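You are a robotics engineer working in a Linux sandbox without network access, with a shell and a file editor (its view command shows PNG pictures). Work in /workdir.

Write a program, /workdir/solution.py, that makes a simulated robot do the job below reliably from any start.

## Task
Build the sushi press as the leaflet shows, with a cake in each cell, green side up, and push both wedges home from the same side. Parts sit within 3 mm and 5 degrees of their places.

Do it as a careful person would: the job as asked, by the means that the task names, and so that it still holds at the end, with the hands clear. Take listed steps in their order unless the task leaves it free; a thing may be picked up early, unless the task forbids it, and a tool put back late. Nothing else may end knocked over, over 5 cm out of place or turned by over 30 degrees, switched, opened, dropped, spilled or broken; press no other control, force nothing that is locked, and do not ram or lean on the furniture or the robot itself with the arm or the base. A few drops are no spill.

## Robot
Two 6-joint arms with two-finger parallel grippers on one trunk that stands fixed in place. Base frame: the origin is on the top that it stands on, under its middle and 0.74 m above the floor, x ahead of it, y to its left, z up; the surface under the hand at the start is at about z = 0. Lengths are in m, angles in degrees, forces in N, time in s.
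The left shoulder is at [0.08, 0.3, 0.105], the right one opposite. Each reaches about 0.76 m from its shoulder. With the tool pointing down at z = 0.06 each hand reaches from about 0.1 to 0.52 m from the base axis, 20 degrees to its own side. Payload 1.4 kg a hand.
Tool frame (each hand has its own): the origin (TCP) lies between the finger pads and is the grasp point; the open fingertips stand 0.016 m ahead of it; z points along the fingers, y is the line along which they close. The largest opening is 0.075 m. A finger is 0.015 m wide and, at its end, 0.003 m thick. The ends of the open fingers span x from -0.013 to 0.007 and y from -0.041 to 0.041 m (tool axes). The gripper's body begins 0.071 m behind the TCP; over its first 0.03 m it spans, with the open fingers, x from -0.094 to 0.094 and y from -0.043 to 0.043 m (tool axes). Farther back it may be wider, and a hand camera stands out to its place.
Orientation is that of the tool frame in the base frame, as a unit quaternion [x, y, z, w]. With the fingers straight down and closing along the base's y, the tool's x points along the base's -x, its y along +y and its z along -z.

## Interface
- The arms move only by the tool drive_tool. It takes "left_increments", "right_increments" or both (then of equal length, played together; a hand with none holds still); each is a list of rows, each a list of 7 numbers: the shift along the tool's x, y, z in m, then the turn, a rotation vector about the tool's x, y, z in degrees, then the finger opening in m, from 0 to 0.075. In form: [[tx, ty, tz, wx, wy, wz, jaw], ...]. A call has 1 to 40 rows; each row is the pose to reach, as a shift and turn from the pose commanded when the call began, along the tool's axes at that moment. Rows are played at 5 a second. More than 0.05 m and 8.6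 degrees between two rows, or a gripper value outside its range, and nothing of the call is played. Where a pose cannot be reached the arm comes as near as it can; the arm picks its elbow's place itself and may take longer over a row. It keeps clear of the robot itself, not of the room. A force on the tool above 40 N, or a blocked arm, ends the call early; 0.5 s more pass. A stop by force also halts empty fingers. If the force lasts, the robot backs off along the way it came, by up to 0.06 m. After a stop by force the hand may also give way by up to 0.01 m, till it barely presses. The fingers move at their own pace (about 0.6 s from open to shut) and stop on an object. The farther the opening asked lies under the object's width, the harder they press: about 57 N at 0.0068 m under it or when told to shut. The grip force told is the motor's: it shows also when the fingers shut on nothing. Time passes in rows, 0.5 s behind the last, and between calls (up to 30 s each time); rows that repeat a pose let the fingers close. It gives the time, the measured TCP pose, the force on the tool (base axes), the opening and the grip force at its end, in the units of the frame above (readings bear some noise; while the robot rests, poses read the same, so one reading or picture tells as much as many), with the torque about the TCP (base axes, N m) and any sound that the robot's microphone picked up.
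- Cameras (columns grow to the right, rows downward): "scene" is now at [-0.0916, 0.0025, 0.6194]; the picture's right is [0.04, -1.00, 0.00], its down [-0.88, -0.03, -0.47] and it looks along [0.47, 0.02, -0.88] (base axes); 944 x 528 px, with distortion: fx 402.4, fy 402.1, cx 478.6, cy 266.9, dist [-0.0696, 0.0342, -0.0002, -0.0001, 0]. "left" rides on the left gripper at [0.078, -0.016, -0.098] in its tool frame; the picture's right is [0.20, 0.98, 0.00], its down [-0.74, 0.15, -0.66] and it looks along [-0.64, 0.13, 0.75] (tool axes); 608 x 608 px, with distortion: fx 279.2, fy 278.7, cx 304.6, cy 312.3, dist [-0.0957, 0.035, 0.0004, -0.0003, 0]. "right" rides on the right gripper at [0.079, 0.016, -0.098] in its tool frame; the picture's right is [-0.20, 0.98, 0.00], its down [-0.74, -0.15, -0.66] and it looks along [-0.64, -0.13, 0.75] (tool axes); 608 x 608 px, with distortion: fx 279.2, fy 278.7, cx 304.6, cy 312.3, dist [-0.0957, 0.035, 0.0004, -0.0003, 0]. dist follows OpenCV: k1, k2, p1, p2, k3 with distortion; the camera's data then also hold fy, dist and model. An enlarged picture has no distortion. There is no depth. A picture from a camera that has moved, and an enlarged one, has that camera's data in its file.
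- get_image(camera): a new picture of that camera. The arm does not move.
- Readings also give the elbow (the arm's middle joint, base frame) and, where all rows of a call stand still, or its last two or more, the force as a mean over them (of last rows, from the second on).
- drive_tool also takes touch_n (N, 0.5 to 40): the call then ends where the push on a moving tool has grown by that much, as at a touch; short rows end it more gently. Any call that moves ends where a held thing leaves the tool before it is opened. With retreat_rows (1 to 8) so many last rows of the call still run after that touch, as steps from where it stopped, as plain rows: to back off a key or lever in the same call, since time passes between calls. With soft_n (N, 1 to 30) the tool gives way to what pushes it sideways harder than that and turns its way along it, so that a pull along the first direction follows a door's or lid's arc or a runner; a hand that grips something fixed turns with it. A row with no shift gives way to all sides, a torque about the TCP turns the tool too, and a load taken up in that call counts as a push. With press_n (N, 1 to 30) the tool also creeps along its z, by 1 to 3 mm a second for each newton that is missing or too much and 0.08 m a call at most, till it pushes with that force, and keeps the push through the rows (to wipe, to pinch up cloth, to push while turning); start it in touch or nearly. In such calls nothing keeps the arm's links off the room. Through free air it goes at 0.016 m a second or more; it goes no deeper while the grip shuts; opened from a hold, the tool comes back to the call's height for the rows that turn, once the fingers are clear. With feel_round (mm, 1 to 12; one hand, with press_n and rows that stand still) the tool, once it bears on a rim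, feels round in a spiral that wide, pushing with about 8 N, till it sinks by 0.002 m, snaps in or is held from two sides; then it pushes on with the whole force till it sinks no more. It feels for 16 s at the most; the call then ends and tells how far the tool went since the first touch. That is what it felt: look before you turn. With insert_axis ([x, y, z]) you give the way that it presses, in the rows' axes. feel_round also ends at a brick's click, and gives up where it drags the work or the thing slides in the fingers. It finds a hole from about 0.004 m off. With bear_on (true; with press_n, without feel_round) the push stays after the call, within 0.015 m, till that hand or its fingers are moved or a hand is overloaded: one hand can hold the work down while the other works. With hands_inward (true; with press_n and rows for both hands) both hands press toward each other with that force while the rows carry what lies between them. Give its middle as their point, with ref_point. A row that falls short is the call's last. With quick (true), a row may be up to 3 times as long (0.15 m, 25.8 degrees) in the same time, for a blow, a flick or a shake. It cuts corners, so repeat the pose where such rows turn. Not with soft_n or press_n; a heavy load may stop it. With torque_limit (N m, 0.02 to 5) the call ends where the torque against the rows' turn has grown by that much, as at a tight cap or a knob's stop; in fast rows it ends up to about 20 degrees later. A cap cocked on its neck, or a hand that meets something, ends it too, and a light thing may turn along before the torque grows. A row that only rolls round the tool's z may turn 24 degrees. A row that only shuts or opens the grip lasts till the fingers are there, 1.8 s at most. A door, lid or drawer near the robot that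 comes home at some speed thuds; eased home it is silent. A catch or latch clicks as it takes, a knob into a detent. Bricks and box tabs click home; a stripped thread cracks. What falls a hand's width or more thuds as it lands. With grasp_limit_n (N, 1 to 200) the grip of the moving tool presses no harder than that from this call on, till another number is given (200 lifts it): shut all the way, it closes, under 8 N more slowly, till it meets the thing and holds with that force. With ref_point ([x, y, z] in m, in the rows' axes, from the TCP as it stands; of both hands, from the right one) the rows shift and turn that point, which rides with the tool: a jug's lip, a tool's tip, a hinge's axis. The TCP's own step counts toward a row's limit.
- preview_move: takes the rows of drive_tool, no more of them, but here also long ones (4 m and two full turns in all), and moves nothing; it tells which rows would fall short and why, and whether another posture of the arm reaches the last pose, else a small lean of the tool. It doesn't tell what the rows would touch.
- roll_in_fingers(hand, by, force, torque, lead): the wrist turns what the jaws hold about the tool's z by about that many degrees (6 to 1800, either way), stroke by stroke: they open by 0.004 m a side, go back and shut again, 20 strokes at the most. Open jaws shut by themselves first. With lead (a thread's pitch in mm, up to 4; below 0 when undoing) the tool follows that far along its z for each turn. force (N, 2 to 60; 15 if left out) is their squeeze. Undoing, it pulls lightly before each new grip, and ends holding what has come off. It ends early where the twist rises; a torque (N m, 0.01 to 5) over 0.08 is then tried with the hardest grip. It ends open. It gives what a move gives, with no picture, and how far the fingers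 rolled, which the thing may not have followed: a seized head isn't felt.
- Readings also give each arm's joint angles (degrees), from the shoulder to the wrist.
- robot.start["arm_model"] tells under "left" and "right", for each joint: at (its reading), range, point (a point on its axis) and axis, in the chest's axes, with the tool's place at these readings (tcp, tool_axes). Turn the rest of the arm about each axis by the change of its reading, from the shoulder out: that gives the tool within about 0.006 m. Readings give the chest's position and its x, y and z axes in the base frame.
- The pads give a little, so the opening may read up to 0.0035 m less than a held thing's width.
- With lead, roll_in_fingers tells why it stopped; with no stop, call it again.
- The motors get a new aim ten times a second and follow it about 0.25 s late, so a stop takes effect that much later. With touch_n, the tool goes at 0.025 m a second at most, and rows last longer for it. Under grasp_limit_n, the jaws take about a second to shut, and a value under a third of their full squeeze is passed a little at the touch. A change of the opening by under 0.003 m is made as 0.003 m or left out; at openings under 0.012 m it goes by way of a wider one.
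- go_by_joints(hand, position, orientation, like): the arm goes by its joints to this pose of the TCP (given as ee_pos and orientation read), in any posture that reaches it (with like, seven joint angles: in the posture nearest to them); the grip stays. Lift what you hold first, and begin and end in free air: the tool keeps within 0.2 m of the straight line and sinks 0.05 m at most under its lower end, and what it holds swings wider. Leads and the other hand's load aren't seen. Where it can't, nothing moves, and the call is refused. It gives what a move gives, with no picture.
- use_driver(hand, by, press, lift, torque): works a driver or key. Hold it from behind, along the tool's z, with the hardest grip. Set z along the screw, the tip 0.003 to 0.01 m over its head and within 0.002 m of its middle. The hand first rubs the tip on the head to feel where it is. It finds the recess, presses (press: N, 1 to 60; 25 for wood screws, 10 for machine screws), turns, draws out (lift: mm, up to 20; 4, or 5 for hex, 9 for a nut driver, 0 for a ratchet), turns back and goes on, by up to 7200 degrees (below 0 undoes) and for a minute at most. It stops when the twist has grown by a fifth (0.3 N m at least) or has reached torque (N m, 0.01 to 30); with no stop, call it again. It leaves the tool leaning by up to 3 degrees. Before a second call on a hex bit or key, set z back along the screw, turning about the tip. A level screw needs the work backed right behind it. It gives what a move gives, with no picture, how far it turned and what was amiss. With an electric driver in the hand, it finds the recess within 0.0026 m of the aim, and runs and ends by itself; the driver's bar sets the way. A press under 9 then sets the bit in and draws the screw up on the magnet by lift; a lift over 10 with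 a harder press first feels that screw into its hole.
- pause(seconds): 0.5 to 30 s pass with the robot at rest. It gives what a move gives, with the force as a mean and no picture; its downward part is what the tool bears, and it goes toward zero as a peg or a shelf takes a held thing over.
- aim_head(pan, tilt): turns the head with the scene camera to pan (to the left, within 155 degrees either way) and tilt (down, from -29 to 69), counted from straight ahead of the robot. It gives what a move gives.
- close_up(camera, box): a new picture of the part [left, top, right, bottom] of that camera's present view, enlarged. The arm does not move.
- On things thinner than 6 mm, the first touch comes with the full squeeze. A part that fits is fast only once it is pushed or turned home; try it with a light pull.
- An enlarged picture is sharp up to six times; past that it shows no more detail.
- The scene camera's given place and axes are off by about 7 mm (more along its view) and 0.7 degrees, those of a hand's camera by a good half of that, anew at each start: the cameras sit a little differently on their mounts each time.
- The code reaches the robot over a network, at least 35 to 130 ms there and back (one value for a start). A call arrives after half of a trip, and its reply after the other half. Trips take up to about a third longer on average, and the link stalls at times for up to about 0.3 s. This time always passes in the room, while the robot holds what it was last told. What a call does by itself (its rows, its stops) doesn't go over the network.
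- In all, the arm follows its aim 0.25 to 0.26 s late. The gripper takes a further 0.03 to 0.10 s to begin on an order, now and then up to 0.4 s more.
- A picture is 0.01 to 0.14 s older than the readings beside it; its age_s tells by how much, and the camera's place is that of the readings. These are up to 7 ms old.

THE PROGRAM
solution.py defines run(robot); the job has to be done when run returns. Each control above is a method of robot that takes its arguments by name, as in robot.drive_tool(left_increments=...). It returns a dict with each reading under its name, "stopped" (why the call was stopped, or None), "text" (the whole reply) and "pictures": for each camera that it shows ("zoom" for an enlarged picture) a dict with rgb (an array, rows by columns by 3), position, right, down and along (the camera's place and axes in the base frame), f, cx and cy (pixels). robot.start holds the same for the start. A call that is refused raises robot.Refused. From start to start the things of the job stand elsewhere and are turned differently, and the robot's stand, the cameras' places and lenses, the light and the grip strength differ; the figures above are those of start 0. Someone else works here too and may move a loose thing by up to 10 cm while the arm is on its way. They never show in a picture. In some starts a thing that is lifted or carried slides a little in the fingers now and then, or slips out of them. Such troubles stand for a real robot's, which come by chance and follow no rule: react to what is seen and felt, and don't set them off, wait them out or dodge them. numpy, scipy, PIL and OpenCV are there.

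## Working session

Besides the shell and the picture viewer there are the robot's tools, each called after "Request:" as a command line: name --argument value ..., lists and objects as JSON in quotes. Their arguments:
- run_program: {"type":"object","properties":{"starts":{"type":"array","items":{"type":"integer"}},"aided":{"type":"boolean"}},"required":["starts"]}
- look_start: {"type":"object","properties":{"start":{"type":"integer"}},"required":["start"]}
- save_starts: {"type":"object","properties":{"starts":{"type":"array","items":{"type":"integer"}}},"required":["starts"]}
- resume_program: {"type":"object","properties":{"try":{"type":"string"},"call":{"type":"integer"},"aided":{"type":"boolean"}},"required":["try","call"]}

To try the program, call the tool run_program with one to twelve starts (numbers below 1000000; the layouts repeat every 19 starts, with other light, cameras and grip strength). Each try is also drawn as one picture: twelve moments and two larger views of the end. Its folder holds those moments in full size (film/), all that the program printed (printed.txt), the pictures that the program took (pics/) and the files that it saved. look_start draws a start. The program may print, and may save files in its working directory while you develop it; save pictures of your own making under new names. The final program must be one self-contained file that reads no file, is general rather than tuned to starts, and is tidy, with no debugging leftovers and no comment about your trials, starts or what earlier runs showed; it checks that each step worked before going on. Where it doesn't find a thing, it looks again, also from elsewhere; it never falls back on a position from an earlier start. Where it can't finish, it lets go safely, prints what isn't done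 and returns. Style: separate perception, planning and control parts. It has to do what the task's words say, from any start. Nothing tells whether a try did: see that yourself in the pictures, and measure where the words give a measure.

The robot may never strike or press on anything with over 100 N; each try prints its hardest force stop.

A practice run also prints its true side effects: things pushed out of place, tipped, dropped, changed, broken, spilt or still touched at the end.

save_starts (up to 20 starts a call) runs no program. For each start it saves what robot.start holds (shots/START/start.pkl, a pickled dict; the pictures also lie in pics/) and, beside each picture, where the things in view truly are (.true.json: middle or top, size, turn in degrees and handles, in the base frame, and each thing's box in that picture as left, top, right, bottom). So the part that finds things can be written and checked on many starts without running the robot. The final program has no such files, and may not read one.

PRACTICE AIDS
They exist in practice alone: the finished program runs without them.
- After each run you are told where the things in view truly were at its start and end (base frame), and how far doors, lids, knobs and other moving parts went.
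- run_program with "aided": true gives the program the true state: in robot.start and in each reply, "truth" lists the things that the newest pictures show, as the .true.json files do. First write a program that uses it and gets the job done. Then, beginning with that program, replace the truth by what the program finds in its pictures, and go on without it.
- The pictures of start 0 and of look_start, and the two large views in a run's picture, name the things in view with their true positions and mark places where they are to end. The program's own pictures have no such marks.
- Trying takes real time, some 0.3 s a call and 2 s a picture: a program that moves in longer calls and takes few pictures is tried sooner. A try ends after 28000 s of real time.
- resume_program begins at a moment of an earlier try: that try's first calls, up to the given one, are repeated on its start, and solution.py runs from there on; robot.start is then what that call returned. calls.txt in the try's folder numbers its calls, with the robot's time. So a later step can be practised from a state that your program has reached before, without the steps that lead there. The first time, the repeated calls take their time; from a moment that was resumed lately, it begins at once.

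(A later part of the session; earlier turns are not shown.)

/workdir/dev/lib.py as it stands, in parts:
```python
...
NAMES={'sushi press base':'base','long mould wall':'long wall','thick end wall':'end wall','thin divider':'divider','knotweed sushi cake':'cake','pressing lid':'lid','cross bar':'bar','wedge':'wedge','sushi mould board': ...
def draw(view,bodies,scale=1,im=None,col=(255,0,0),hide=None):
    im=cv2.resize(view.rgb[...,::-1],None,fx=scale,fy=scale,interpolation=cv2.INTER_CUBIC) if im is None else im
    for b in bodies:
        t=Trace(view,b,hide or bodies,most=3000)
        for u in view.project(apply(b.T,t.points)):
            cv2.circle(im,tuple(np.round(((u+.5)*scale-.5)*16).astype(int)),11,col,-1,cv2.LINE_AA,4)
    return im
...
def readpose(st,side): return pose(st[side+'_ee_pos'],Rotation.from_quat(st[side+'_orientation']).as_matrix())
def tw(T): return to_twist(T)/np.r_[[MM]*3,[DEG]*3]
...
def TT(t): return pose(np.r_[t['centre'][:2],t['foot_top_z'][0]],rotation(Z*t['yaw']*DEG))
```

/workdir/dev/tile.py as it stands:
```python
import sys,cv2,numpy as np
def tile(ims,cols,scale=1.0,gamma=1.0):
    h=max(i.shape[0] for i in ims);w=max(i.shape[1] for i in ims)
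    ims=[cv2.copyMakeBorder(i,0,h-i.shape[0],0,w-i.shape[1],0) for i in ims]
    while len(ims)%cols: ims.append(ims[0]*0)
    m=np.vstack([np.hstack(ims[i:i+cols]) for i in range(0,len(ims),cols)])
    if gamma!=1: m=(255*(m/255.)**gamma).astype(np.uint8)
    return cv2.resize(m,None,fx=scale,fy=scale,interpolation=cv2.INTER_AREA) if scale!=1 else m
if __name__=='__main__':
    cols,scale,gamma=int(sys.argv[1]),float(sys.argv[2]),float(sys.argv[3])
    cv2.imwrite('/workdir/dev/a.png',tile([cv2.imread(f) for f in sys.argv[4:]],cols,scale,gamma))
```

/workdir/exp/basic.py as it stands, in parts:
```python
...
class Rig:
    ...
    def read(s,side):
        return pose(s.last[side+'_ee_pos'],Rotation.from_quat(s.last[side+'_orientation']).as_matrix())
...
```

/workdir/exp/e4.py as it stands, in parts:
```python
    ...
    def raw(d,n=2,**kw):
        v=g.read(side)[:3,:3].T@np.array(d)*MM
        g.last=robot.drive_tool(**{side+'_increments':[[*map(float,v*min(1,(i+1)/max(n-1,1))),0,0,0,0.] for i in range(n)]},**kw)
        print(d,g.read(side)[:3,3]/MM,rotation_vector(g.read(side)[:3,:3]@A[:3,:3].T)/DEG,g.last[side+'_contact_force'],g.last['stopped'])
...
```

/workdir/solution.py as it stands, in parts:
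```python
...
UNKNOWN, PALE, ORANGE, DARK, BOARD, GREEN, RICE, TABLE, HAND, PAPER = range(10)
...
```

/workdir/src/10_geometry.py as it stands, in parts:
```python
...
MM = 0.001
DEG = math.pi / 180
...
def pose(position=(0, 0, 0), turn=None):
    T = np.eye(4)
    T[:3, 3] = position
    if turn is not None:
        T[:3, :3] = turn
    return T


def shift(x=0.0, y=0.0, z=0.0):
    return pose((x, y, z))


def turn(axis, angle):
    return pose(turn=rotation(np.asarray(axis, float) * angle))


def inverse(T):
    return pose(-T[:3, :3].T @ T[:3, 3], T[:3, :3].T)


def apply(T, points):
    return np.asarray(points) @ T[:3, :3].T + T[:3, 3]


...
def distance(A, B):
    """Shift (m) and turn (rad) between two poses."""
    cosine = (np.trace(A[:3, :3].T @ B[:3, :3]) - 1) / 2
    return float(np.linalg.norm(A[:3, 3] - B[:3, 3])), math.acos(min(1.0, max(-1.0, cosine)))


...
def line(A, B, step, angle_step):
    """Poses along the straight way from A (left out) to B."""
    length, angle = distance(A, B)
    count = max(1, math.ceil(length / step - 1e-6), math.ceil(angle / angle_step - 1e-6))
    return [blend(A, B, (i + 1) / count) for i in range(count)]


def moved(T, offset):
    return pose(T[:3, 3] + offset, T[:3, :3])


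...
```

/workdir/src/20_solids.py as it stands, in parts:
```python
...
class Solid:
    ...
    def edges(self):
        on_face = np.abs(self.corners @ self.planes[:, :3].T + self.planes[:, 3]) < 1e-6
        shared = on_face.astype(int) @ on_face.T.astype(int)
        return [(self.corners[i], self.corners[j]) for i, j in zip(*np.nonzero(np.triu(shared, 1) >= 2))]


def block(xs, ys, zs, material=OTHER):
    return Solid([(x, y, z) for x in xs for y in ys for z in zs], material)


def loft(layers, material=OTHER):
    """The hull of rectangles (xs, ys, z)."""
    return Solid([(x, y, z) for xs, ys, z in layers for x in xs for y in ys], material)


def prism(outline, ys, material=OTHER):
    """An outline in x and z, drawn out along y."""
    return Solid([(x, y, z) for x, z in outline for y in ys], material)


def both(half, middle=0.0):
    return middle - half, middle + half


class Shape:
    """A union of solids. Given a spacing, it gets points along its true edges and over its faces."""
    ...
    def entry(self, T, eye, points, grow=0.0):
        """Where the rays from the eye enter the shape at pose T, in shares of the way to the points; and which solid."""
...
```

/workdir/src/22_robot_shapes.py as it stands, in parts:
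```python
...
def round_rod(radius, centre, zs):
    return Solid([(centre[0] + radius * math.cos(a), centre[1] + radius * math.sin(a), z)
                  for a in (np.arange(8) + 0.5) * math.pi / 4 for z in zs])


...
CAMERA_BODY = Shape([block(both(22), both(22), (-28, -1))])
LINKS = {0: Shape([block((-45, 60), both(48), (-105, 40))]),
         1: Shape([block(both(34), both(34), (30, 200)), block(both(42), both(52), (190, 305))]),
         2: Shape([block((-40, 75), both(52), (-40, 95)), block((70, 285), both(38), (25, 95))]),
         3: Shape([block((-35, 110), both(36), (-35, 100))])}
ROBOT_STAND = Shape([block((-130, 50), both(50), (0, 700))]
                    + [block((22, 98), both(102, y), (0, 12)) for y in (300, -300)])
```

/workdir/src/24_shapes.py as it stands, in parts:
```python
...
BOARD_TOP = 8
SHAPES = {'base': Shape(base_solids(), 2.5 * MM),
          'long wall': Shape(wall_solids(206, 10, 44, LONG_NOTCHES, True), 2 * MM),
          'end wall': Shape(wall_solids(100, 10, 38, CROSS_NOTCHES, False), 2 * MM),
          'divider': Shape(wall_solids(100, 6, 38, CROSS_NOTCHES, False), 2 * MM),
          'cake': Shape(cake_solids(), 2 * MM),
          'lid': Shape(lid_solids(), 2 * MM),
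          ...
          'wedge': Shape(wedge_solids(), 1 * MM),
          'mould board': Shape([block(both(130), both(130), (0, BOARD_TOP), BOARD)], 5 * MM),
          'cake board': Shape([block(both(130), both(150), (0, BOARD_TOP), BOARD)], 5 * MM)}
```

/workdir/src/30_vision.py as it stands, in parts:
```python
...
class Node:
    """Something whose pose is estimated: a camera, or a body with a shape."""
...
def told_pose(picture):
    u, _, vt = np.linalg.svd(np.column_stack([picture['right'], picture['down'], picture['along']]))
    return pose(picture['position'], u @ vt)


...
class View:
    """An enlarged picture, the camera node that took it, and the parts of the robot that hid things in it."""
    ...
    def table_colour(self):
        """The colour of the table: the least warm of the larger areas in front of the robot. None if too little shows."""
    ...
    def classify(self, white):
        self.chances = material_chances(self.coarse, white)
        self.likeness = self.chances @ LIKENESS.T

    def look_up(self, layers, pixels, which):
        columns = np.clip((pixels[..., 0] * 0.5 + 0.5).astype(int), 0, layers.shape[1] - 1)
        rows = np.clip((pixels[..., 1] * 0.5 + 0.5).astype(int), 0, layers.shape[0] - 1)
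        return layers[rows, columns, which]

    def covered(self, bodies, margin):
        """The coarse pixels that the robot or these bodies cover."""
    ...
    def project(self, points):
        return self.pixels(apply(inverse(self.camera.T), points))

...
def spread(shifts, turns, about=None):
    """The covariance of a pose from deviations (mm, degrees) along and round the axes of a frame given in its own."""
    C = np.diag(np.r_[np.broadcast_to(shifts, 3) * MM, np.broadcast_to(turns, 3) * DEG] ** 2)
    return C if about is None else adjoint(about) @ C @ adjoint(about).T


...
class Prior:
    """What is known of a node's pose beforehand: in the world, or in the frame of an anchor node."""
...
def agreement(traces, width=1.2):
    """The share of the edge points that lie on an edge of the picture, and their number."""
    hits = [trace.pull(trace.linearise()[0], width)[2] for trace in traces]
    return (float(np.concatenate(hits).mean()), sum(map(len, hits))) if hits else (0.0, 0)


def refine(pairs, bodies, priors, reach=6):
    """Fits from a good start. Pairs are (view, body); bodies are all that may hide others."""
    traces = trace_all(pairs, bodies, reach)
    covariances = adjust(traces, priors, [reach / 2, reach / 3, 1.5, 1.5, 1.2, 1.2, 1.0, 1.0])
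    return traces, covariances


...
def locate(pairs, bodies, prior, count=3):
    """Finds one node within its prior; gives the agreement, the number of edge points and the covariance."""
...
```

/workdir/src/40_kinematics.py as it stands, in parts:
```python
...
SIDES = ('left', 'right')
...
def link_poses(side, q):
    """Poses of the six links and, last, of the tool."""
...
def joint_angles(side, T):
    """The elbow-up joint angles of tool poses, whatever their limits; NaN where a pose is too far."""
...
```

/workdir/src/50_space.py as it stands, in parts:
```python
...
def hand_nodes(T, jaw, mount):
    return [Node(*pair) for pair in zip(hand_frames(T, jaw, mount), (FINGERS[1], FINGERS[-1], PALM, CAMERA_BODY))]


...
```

```bash
cd /workdir && python3 - <<'E'
s=open('src/24_shapes.py').read()
s=s.replace('''(0, BOARD_TOP), BOARD)], 5 * MM)}
''','''(0, BOARD_TOP), BOARD)], 5 * MM),
          'leaflet': Shape([prism([(0, 0), (3, 0), (135, 265), (138, 265)], both(210))], 6 * MM)}
LEAFLET_STAND = Shape([prism([(-6, 0), (129, 270), (200, 270), (200, 0)], both(216))])

# The ways in which each kind of thing can lie, the usual one first.
WALL_RESTS = [np.eye(4), turn(X, 90 * DEG), turn(Y, 90 * DEG), turn(X, math.pi)]
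RESTS = {'long wall': WALL_RESTS, 'end wall': WALL_RESTS, 'divider': WALL_RESTS, 'cake': WALL_RESTS,
         'lid': [np.eye(4), turn(X, 90 * DEG), turn(X, 131 * DEG), turn(X, math.pi)],
         'bar': [np.eye(4), turn(X, 90 * DEG)],
         'wedge': [np.eye(4), turn(Y, 90 * DEG), turn(Y, -90 * DEG), turn(Y, math.pi), turn(X, 90 * DEG)]}
COUNTS = {'base': 1, 'mould board': 1, 'cake board': 1, 'long wall': 2, 'lid': 1, 'bar': 1, 'cake': 3,
          'end wall': 2, 'divider': 2, 'wedge': 2}


def lying(kind, rest, spot=(0, 0, 0), yaw=0.0):
    """The pose of a thing that lies that way with its middle over the spot."""
    shape = SHAPES[kind]
    middle = apply(rest, shape.centre)
    return pose(spot) @ turn(Z, yaw) @ shift(-middle[0], -middle[1], -apply(rest, shape.corners)[:, 2].min()) @ rest
''')
open('src/24_shapes.py','w').write(s)
E
cat > src/32_search.py <<'E'
# ======================================================================================
# Perception: searching pictures for things
# ======================================================================================
MAIN_MATERIAL = {'base': PALE, 'mould board': BOARD, 'cake board': BOARD, 'cake': GREEN, 'bar': ORANGE, 'wedge': DARK}
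SEARCH_ROUNDS = (('base',), ('mould board', 'cake board'), ('long wall', 'lid', 'bar', 'cake'),
                 ('end wall', 'divider'), ('wedge',))
BOARDS = SEARCH_ROUNDS[1]


class Body(Node):
    """A thing on the table."""

    def __init__(self, kind, T):
        super().__init__(T, SHAPES[kind])
        self.kind, self.covariance, self.quality = kind, spread(3, 2), 0.0

    def middle(self):
        return apply(self.T, self.shape.centre)

    def corners(self):
        return apply(self.T, self.shape.corners)

    def level_spread(self, shifts, turns):
        """A covariance with deviations along and round the world's axes, at the thing's middle."""
        return spread(shifts, turns, inverse(self.T) @ pose(self.middle()))


class Ground:
    """The height of what is known to stand on the table."""

    def __init__(self, bodies):
        self.bodies = list(bodies)

    def height(self, spots):
        spots = np.c_[np.asarray(spots)[:, :2], np.zeros(len(spots))]
        eye, heights = np.r_[spots[:, :2].mean(0), 100.0], np.zeros(len(spots))
        for body in self.bodies:
            heights = np.maximum(heights, eye[2] * (1 - body.shape.entry(body.T, eye, spots)[0]))
        return heights

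    def resting_prior(self, body, slack, twist):
        """Keeps a body flat on what is under it, unless that is uneven. Slack (mm) and twist (degrees) are level play."""
        corners, middle = body.corners(), body.middle()
        feet = corners[corners[:, 2] < corners[:, 2].min() + 3 * MM]
        heights = self.height(np.vstack([middle, feet + 0.08 * (middle - feet)]))
        if np.ptp(heights) < 2 * MM:
            body.T = moved(body.T, (heights[0] - corners[:, 2].min()) * Z)
            lean = 4 if body.kind == 'wedge' else 1
            return Prior(body, body.level_spread((slack, slack, 1.2), (lean, lean, twist)))
        lean = min(8.0, 0.3 / body.shape.radius)
        return Prior(body, body.level_spread((slack + 1, slack + 1, 4), (lean, lean, twist)))


class Evidence:
    """How each pixel of a view speaks for or against a material; what is explained already says nothing."""

    def __init__(self, view, known):
        self.view = view
        self.free = ~view.covered([b for b in known if b.kind not in BOARDS], 2 * MM)
        self.free[[0, -1]], self.free[:, [0, -1]] = False, False
        self.within = np.where(self.free[..., None], (view.chances + view.likeness) / 2 - 0.5, 0)
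        self.beside = np.where(self.free[..., None], 0.5 - view.chances, 0)

    def score(self, shape, turns, spots, margin):
        """For poses given as rotations and positions: how well the colours fit inside the outline and just beyond it."""
        view, camera = self.view, self.view.camera.T
        turns = (camera[:3, :3].T @ turns).astype(np.float32)
        spots = apply(inverse(camera), spots).astype(np.float32)
        eyes = -(spots[:, None] @ turns)[:, 0]

        def facing(points, normals):
            return eyes @ np.float32(normals.T) - np.float32((points * normals).sum(1))

        def mean(layers, points, materials, weights):
            local = spots[:, None] + np.float32(points) @ np.swapaxes(turns, -1, -2)
            return (view.look_up(layers, view.pixels(local), materials) * weights).sum(1) / (weights.sum(1) + 1e-9)
        points, normals = shape.face_points[:110], shape.face_normals[:110]
        inside = mean(self.within, points, shape.face_materials[:110], np.maximum(facing(points, normals), 0))
        rim = np.nonzero(shape.convex)[0]
        rim = rim[::max(1, len(rim) // 130)]
        points, normals = shape.points[rim], shape.normals[rim]
        outline = facing(points, normals[:, 0]) * facing(points, normals[:, 1]) < 0
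        outward = normals.sum(1) / np.linalg.norm(normals.sum(1), axis=1, keepdims=True)
        return inside + mean(self.beside, points + margin * outward, shape.flank_materials[rim, 0], outline)

    def seeds(self, kind, top, ground, zone, spacing):
        """Spots of the zone where the thing's top would show near pixels of its colour."""
        view = self.view
        grid = np.stack(np.meshgrid(*[np.arange(low, high, spacing) for low, high in zone], [0.0]), -1).reshape(-1, 3)
        grid = grid[view.inside(view.project(grid + top * Z), -60)]
        if not len(grid):
            return grid
        grid[:, 2] = ground.height(grid)
        coloured = (view.chances[..., MAIN_MATERIAL.get(kind, PALE)] > 0.5) & self.free
        coloured = cv2.morphologyEx(coloured.astype(np.uint8), cv2.MORPH_OPEN, np.ones((2, 2), np.uint8))
        away = cv2.distanceTransform(1 - coloured, cv2.DIST_L2, 3)[..., None] * 2
        pixels, depth = view.project(grid + top * Z), np.linalg.norm(grid - view.camera.T[:3, 3], axis=1)
        reach = {'cake': 14, 'mould board': 30, 'cake board': 30}.get(kind, 4) * MM
        return grid[view.inside(pixels) & (view.look_up(away, pixels, 0) * depth / view.focal[0] < reach)]

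    def sightings(self, kind, ground, zone, most):
        """The poses that the colours suggest, each with its score."""
        shape, rng, found = SHAPES[kind], np.random.default_rng(0), []
        spacing = 12 * MM if kind in BOARDS else 8 * MM if kind == 'base' else 4.5 * MM
        margin, step = 0.6 * spacing, min(15 * DEG, 1.8 * spacing / shape.radius)
        for number, rest in enumerate(RESTS.get(kind, [np.eye(4)])):
            T = lying(kind, rest)
            seeds = self.seeds(kind, 0.8 * apply(T, shape.corners)[:, 2].max(), ground, zone, spacing)
            if not len(seeds):
                continue
            yaws = np.arange(0, math.pi if kind != 'wedge' and abs(rest[2, 2]) > 0.9 else 2 * math.pi, step)
            scores = np.array([self.score(shape, P[:3, :3], seeds + P[:3, 3], margin)
                               for P in (turn(Z, yaw) @ T for yaw in yaws)])
            for _ in range(most):
                i, j = np.unravel_index(scores.argmax(), scores.shape)
                if scores[i, j] < 0.2:
                    break
                spot, yaw = seeds[j], yaws[i]
                for width in (0.6, 0.25):
                    spots = spot + rng.normal(size=(120, 3)) * width * spacing * np.array([1, 1, 0])
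                    angles = yaw + rng.normal(size=120) * width * step
                    spins = Rotation.from_rotvec(np.outer(angles, Z)).as_matrix()
                    tried = self.score(shape, spins @ T[:3, :3], spots + spins @ T[:3, 3], 0.7 * margin)
                    spot, yaw = spots[tried.argmax()], angles[tried.argmax()]
                found.append((float(tried.max()) - 0.03 * (number > 0), kind, number, lying(kind, rest, spot, yaw)))
                alike = np.abs(np.angle(np.exp(2j * math.pi * (yaws - yaws[i]) / (yaws[-1] + step)))) < 50 * DEG
                scores[np.ix_(alike, np.linalg.norm(seeds - seeds[j], axis=1) < 0.45 * shape.radius)] = -1
        return found


def overlap(a, b):
    """Whether two bodies claim the same space."""
    def inside(one, other):
        points = apply(inverse(other.T) @ one.T, one.shape.face_points)
        return ((points > other.shape.low - 2 * MM) & (points < other.shape.high + 2 * MM)).all(1).mean()
    return max(inside(a, b), inside(b, a)) > 0.25


def search(wanted, views, known, zone, least=0.5):
    """Looks for things, given as {kind: how many}, that the known bodies don't explain. Gives the new bodies."""
    ground, sightings = Ground(b for b in known if b.kind != 'leaflet'), []
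    for view in views:
        evidence = Evidence(view, known)
        for kind, count in wanted.items():
            sightings += evidence.sightings(kind, ground, zone, count + 2)
    tried, fitted, found = [], [], []
    sightings.sort(key=lambda s: -s[0])
    for score, kind, rest, T in sightings:
        body = Body(kind, T)
        rivals = [(s, other) for s, other in tried if overlap(body, other)]
        twin = any(other.kind == kind and distance(T, other.T @ flip)[1] < 25 * DEG
                   for _, other in rivals for flip in symmetries(kind))
        enough = sum(b.kind == kind and b.quality > least + 0.12 for b in best_of(fitted, wanted)) == wanted[kind]
        if twin or score < 0.3 or len(rivals) >= 5 or (rivals and score < rivals[0][0] - 0.2) or (enough and not rivals):
            continue
        tried.append((score, Body(kind, T)))
        prior = ground.resting_prior(body, 2 + 0.02 * body.shape.radius / MM, min(6.0, 0.25 / body.shape.radius))
        share, number, body.covariance = locate([(view, body) for view in views], known + [body], prior, 2)
        body.quality = (0.75 * share + 0.25 * score) * number / (number + 8)
        if body.quality > least:
            fitted.append(body)
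    return best_of(fitted, wanted)


def best_of(bodies, wanted):
    chosen = []
    for body in sorted(bodies, key=lambda b: -b.quality):
        if sum(b.kind == body.kind for b in chosen) < wanted[body.kind] and not any(overlap(body, b) for b in chosen):
            chosen.append(body)
    return chosen


def symmetries(kind):
    return [np.eye(4)] if kind == 'wedge' else [np.eye(4), turn(Z, math.pi)]


E
cat > dev/s1.py <<'E'
exec(open('/workdir/dev/lib.py').read())
log=pickle.load(open('runs/009_start0/log.pkl','rb')); truth=pickle.load(open('runs/009_start0/truth.pkl','rb'))
ents=[e for e in log if e['kind']=='pic' and e['tag']=='park']
scr=[]
for side in SIDES:
    T=readpose(ents[0]['state'],side); L=link_poses(side,joint_angles(side,T))
    scr+=[Node(L[k],LINKS[k]) for k in LINKS]+hand_nodes(T,.075,np.eye(4))[:3]
cam=Node(told_pose(P(ents[0]))); t=time.time()
views=[View(P(e),cam,scr,8*MM) for e in ents]
ws=[v.table_colour() for v in views]; print(ws); white=np.median([w for w in ws if w is not None],0)
for v in views: v.classify(white)
print(time.time()-t)
known=[]
for r in SEARCH_ROUNDS:
    t=time.time(); new=search({k:COUNTS[k] for k in r},views,known,((-.02,.7),(-.62,.62)),.3 if r==('base',) else .5); known+=new
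    if r==('base',):
        b=new[0]; pr=[Prior(cam,spread((6,6,9),.6)),Prior(b,b.level_spread((20,20,.01),(.01,.01,5)))]
        b.T=lying('base',np.eye(4),np.r_[b.middle()[:2],0],math.atan2(b.T[1,0],b.T[0,0])); pr[1]=Prior(b,b.level_spread((20,20,.01),(.01,.01,5)))
        print(locate([(v,b) for v in views],[b],Prior(cam,spread((4,4,9),.4)))[:2])
        for k in (6,4): tr,cv=refine([(v,b) for v in views],[b],pr,k)
        print(agreement(tr),tw(inverse(told_pose(P(ents[0])))@cam.T))
        lf=Body('leaflet',pose(np.r_[b.middle()[:2]+(.168,0),0])); print(locate([(v,lf) for v in views],[b,lf],Prior(lf,spread((18,18,1),(.3,2,4))),5)[:2],lf.T[:3,3]-b.T[:3,3],tw(lf.T)[3:]); known.append(lf)
    for b in new:
        tt=min([t_ for t_ in truth if NAMES.get(t_['name'])==b.kind],key=lambda t_:np.linalg.norm(b.middle()-t_['centre']))
        print('%-12s q %.2f'%(b.kind,b.quality),(b.middle()-tt['centre'])/MM,'yaw %.1f %.0f tilt %.1f %.0f'%(math.atan2(b.T[1,0],b.T[0,0])/DEG,tt['yaw'],math.acos(b.T[2,2])/DEG,tt['tilt']))
    print('  %.1fs'%(time.time()-t))
cv2.imwrite('dev/a.png',tile([draw(v,known) for v in views],2,.85))
E
python3 dev/s1.py
```

```text
[array([113.19, 112.56, 112.25], dtype=float32), array([104.22, 103.55, 105.07], dtype=float32), array([123.68, 123.57, 123.52], dtype=float32), array([116.47, 116.11, 116.99], dtype=float32)]
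0.6547226905822754Traceback (most recent call last):
  File "/workdir/dev/s1.py", line 17, in <module>
    b=new[0]; pr=[Prior(cam,spread((6,6,9),.6)),Prior(b,b.level_spread((20,20,.01),(.01,.01,5)))]
      ~~~^^^
IndexError: list index out of range
```

View /workdir/dev/a.png

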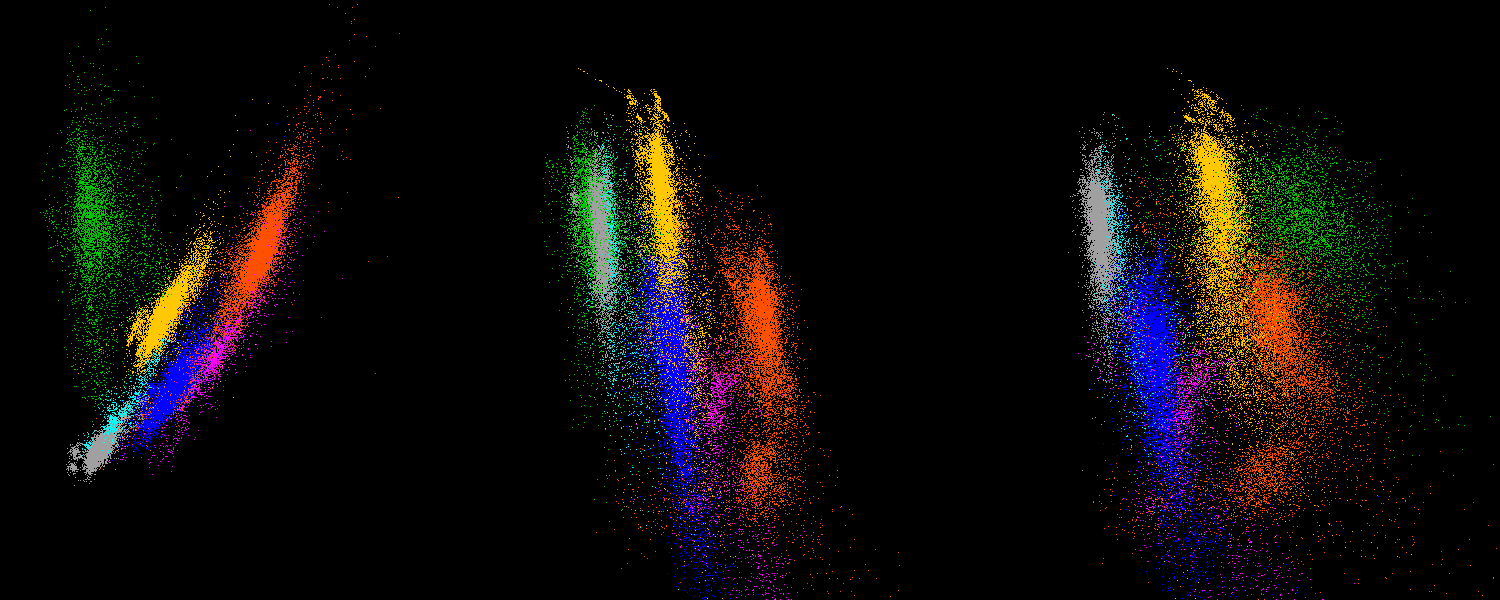

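```bash
cd /workdir && python3 - <<'E'
s=open('src/32_search.py').read()
s=s.replace("""            seeds = self.seeds(kind, 0.8 * apply(T, shape.corners)[:, 2].max(), ground, zone, spacing)
""","""            coloured = apply(T, shape.face_points[shape.face_materials == MAIN_MATERIAL.get(kind, PALE)])
            seeds = self.seeds(kind, np.median(coloured[:, 2]), ground, zone, spacing)
""").replace("Spots of the zone where the thing's top would show near pixels of its colour.","Spots of the zone where a thing's middle, at that height, would show near pixels of its colour.")
s=s.replace("def seeds(self, kind, top, ground","def seeds(self, kind, height, ground").replace("grid + top * Z","grid + height * Z")
s=s.replace("{'cake': 14, 'mould board': 30, 'cake board': 30}","{'base': 12, 'cake': 14, 'mould board': 30, 'cake board': 30}")
open('src/32_search.py','w').write(s)
E
python3 dev/s1.py
```

```text
[array([113.19, 112.56, 112.25], dtype=float32), array([104.22, 103.55, 105.07], dtype=float32), array([123.68, 123.57, 123.52], dtype=float32), array([116.47, 116.11, 116.99], dtype=float32)]
0.6192724704742432Traceback (most recent call last):
  File "/workdir/dev/s1.py", line 17, in <module>
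    b=new[0]; pr=[Prior(cam,spread((6,6,9),.6)),Prior(b,b.level_spread((20,20,.01),(.01,.01,5)))]
      ~~~^^^
IndexError: list index out of range
```

```bash
cd /workdir && cat > dev/s2.py <<'E'
exec(open('/workdir/dev/s1.py').read().split('known=[]')[0])
pal=np.array([(0,0,0),(0,200,255),(0,80,255),(255,0,255),(255,0,0),(0,200,0),(255,255,0),(160,160,160)],np.float32)
ims=[]
for v in views:
    ev=Evidence(v,[]); ims.append((v.chances@pal*np.where(ev.free,1,.4)[...,None]).astype(np.uint8))
    for s in ev.sightings('base',Ground([]),((-.02,.7),(-.62,.62)),2): print(s[0],tw(s[3]))
cv2.imwrite('dev/a.png',tile(ims,2,1))
E
python3 dev/s2.py
```

```text
[array([113.19, 112.56, 112.25], dtype=float32), array([104.22, 103.55, 105.07], dtype=float32), array([123.68, 123.57, 123.52], dtype=float32), array([116.47, 116.11, 116.99], dtype=float32)]
0.5550343990325928
0.44089024571014657 [326.52   1.37   0.     0.     0.    93.75]
0.3053746177573941 [325.54  93.55   0.     0.     0.    93.13]
0.45684654677704956 [ 332.75 -111.44    0.      0.      0.     84.03]
0.4188040829584446 [332.41  -1.13   0.     0.     0.    94.65]
0.38891649887910523 [330.65   1.19   0.     0.     0.    97.74]
0.287037552356626 [269.67 318.45   0.     0.     0.    77.43]
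0.276051158169422 [330.6  -28.65   0.     0.     0.    92.27]
0.2903456538889081 [316.3  -45.42   0.     0.     0.    65.79]
```

View /workdir/dev/a.png

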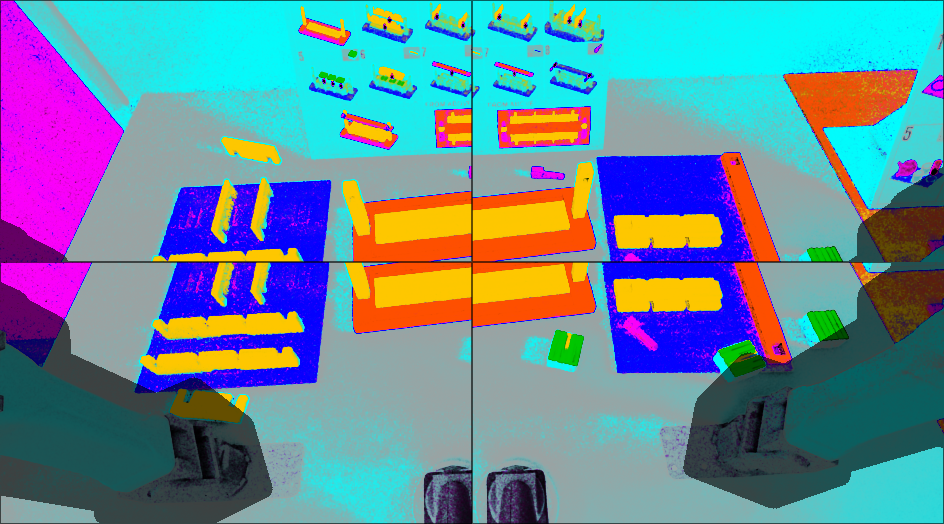

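```bash
cd /workdir && cat > dev/s3.py <<'E'
exec(open('/workdir/dev/lib.py').read())
log=pickle.load(open('runs/009_start0/log.pkl','rb')); truth=pickle.load(open('runs/009_start0/truth.pkl','rb'))
ims=[]
cam=None
for tag in('park','start'):
    ents=[e for e in log if e['kind']=='pic' and e['tag']==tag]
    scr=[]
    for side in SIDES:
        T=readpose(ents[0]['state'],side); L=link_poses(side,joint_angles(side,T))
        scr+=[Node(L[k],LINKS[k]) for k in LINKS]+hand_nodes(T,.075,np.eye(4))[:3]
    cam=cam or Node(told_pose(P(ents[0])))
    views=[View(P(e),cam) for e in ents]
    for v in views: v.classify(np.array([115,115,115.]))
    if tag=='park':
        B=[Node(TT(t),SHAPES[NAMES[t['name']]]) for t in truth if t['name'] in NAMES and t['tilt']<3]
        print(locate([(v,b) for v in views for b in B],B,Prior(cam,spread(9,1)))[:2],tw(inverse(told_pose(P(ents[0])))@cam.T))
    for v in views[2:] if tag=='park' else views:
        im=(255*(v.rgb[...,::-1]/255)**.6).astype(np.uint8)
        for n in scr+[Node(np.eye(4),ROBOT_STAND)]:
            for s in n.shape.solids:
                if s.corners[:,2].max()>.6: continue
                for a,b in s.edges():
                    u=v.project(apply(n.T,[a,b])).round().astype(int); cv2.line(im,tuple(map(int,u[0])),tuple(map(int,u[1])),(0,0,255),1)
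        ims.append(im)
cv2.imwrite('dev/a.png',tile(ims,2,.85))
E
python3 dev/s3.py
```

```text
(0.652384161066793, 11124) [-3.37  1.35  1.29  0.16 -0.29 -0.08]
```

View /workdir/dev/a.png

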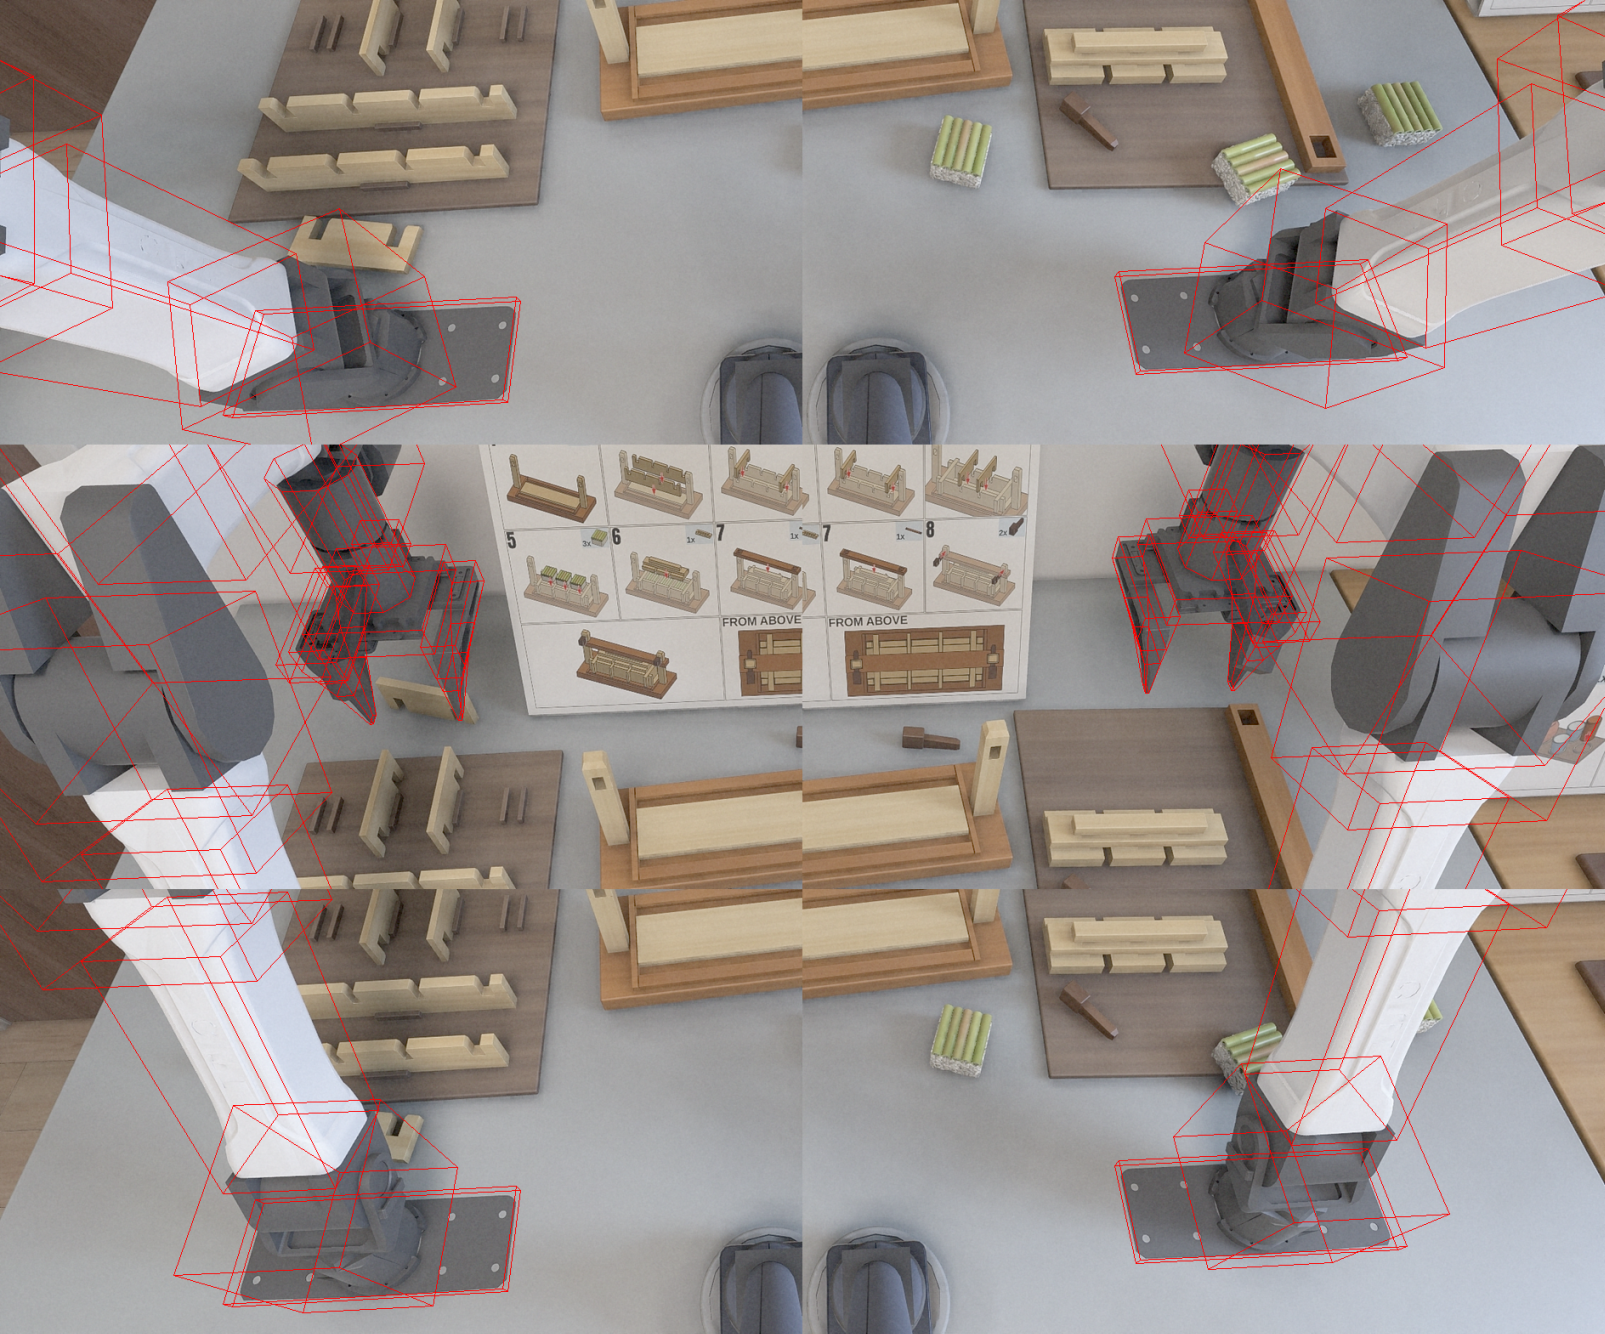

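```bash
cd /workdir && python3 - <<'E'
s=open('src/22_robot_shapes.py').read()
a=s.index('LINKS = {')
s=s[:a]+'''LINKS = {0: Shape([round_rod(42, (0, 0), (-105, -45)), block((-35, 55), both(42), (-45, 35))]),
         1: Shape([block(both(33), both(36), (30, 70)), block(both(27), both(28), (70, 190)),
                   block(both(36), both(42), (190, 302))]),
         2: Shape([block((-40, 75), both(48), (-40, 95)), block((70, 285), both(38), (25, 95))]),
         3: Shape([block((-35, 110), both(36), (-35, 100))])}
ROBOT_STAND = Shape([round_rod(56, (0, 0), (0, 60)), loft([(both(35), both(35), 60), ((-140, 10), both(60), 700)])]
                    + [block((22, 98), both(102, y), (0, 7)) for y in (300, -300)])


'''
open('src/22_robot_shapes.py','w').write(s)
s=open('src/32_search.py').read()
s=s.replace("""        twin = any(other.kind == kind and distance(T, other.T @ flip)[1] < 25 * DEG
                   for _, other in rivals for flip in symmetries(kind))
""","""        twin = any(other.kind == kind and np.less(distance(T, other.T @ flip), (10 * MM, 20 * DEG)).all()
                   for _, other in rivals for flip in symmetries(kind))
""")
open('src/32_search.py','w').write(s)
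s=open('dev/s1.py').read()
s=s.replace("views=[View(P(e),cam,scr,8*MM) for e in ents]","""raw=dict(P([e for e in log if e['kind']=='pic' and e['tag']=='raw_park'][0])); K=np.array([[raw['f'],0,raw['cx']-.5],[0,raw['fy'],raw['cy']-.5],[0,0,1]]); raw['rgb']=cv2.undistort(raw['rgb'],K,np.array(raw['dist']))
views=[View(P(e),cam,scr,3*MM) for e in ents]+[View(raw,cam,scr,3*MM)]""").replace("for v in views],2,.85","for v in views[:4]],2,.85")
open('dev/s1.py','w').write(s)
E
python3 dev/s1.py
```

```text
[array([113.19, 112.56, 112.25], dtype=float32), array([104.22, 103.55, 105.07], dtype=float32), array([123.47, 123.38, 123.3 ], dtype=float32), array([116.77, 116.49, 117.48], dtype=float32), array([119.09, 119.28, 120.58], dtype=float32)]
0.7795217037200928
(0.7733914359785509, 4337)
(0.7732397201427259, 4337) [ 0.09 -0.13  0.1  -0.16 -0.09  0.07]
(0.8678388993297987, 478) [0.16 0.02 0.  ] [-0.11  3.08 -0.03]
base         q 0.75 [-2.56 -5.68 -0.  ] yaw 94.7 -85 tilt 0.0 0
  6.4s
mould board  q 0.67 [-1.49 -6.22 -5.98] yaw 0.6 -89 tilt 0.7 0
cake board   q 0.58 [-5.45 -6.56  0.6 ] yaw 87.5 -92 tilt 1.0 0
  7.3s
bar          q 0.75 [-5.6  -5.35  0.41] yaw 177.7 -2 tilt 1.3 0
long wall    q 0.74 [-1.07 -5.29 -2.08] yaw 90.6 -89 tilt 0.0 0
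long wall    q 0.73 [-1.2  -5.15 -1.37] yaw 90.6 -89 tilt 0.3 0
lid          q 0.69 [-2.13 -7.83 -3.95] yaw 87.5 -92 tilt 0.8 0
cake         q 0.57 [-3.83 -6.74 -2.  ] yaw 93.7 92 tilt 3.4 0
cake         q 0.56 [-3.39 -5.56 -1.13] yaw 72.1 -108 tilt 0.9 0
cake         q 0.54 [-5.   -7.74 -2.36] yaw 11.3 -164 tilt 8.1 0
  74.7s
end wall     q 0.74 [-4.45 -7.74 -0.35] yaw 72.7 73 tilt 0.5 0
divider      q 0.71 [-1.61 -5.1  -2.67] yaw 0.5 1 tilt 0.4 0
divider      q 0.71 [-0.99 -4.77 -3.06] yaw 0.6 1 tilt 0.4 0
end wall     q 0.64 [-1.54 -5.22 -1.21] yaw -98.5 -98 tilt 90.0 90
  16.1s
wedge        q 0.66 [-2.07 -6.76 -3.7 ] yaw -10.9 171 tilt 104.5 0
wedge        q 0.54 [-4.57 -5.45  0.46] yaw 127.3 128 tilt 1.4 0
  17.1s/workdir/src/32_search.py:96: RuntimeWarning: overflow encountered in multiply
  away = cv2.distanceTransform(1 - coloured, cv2.DIST_L2, 3)[..., None] * 2
```

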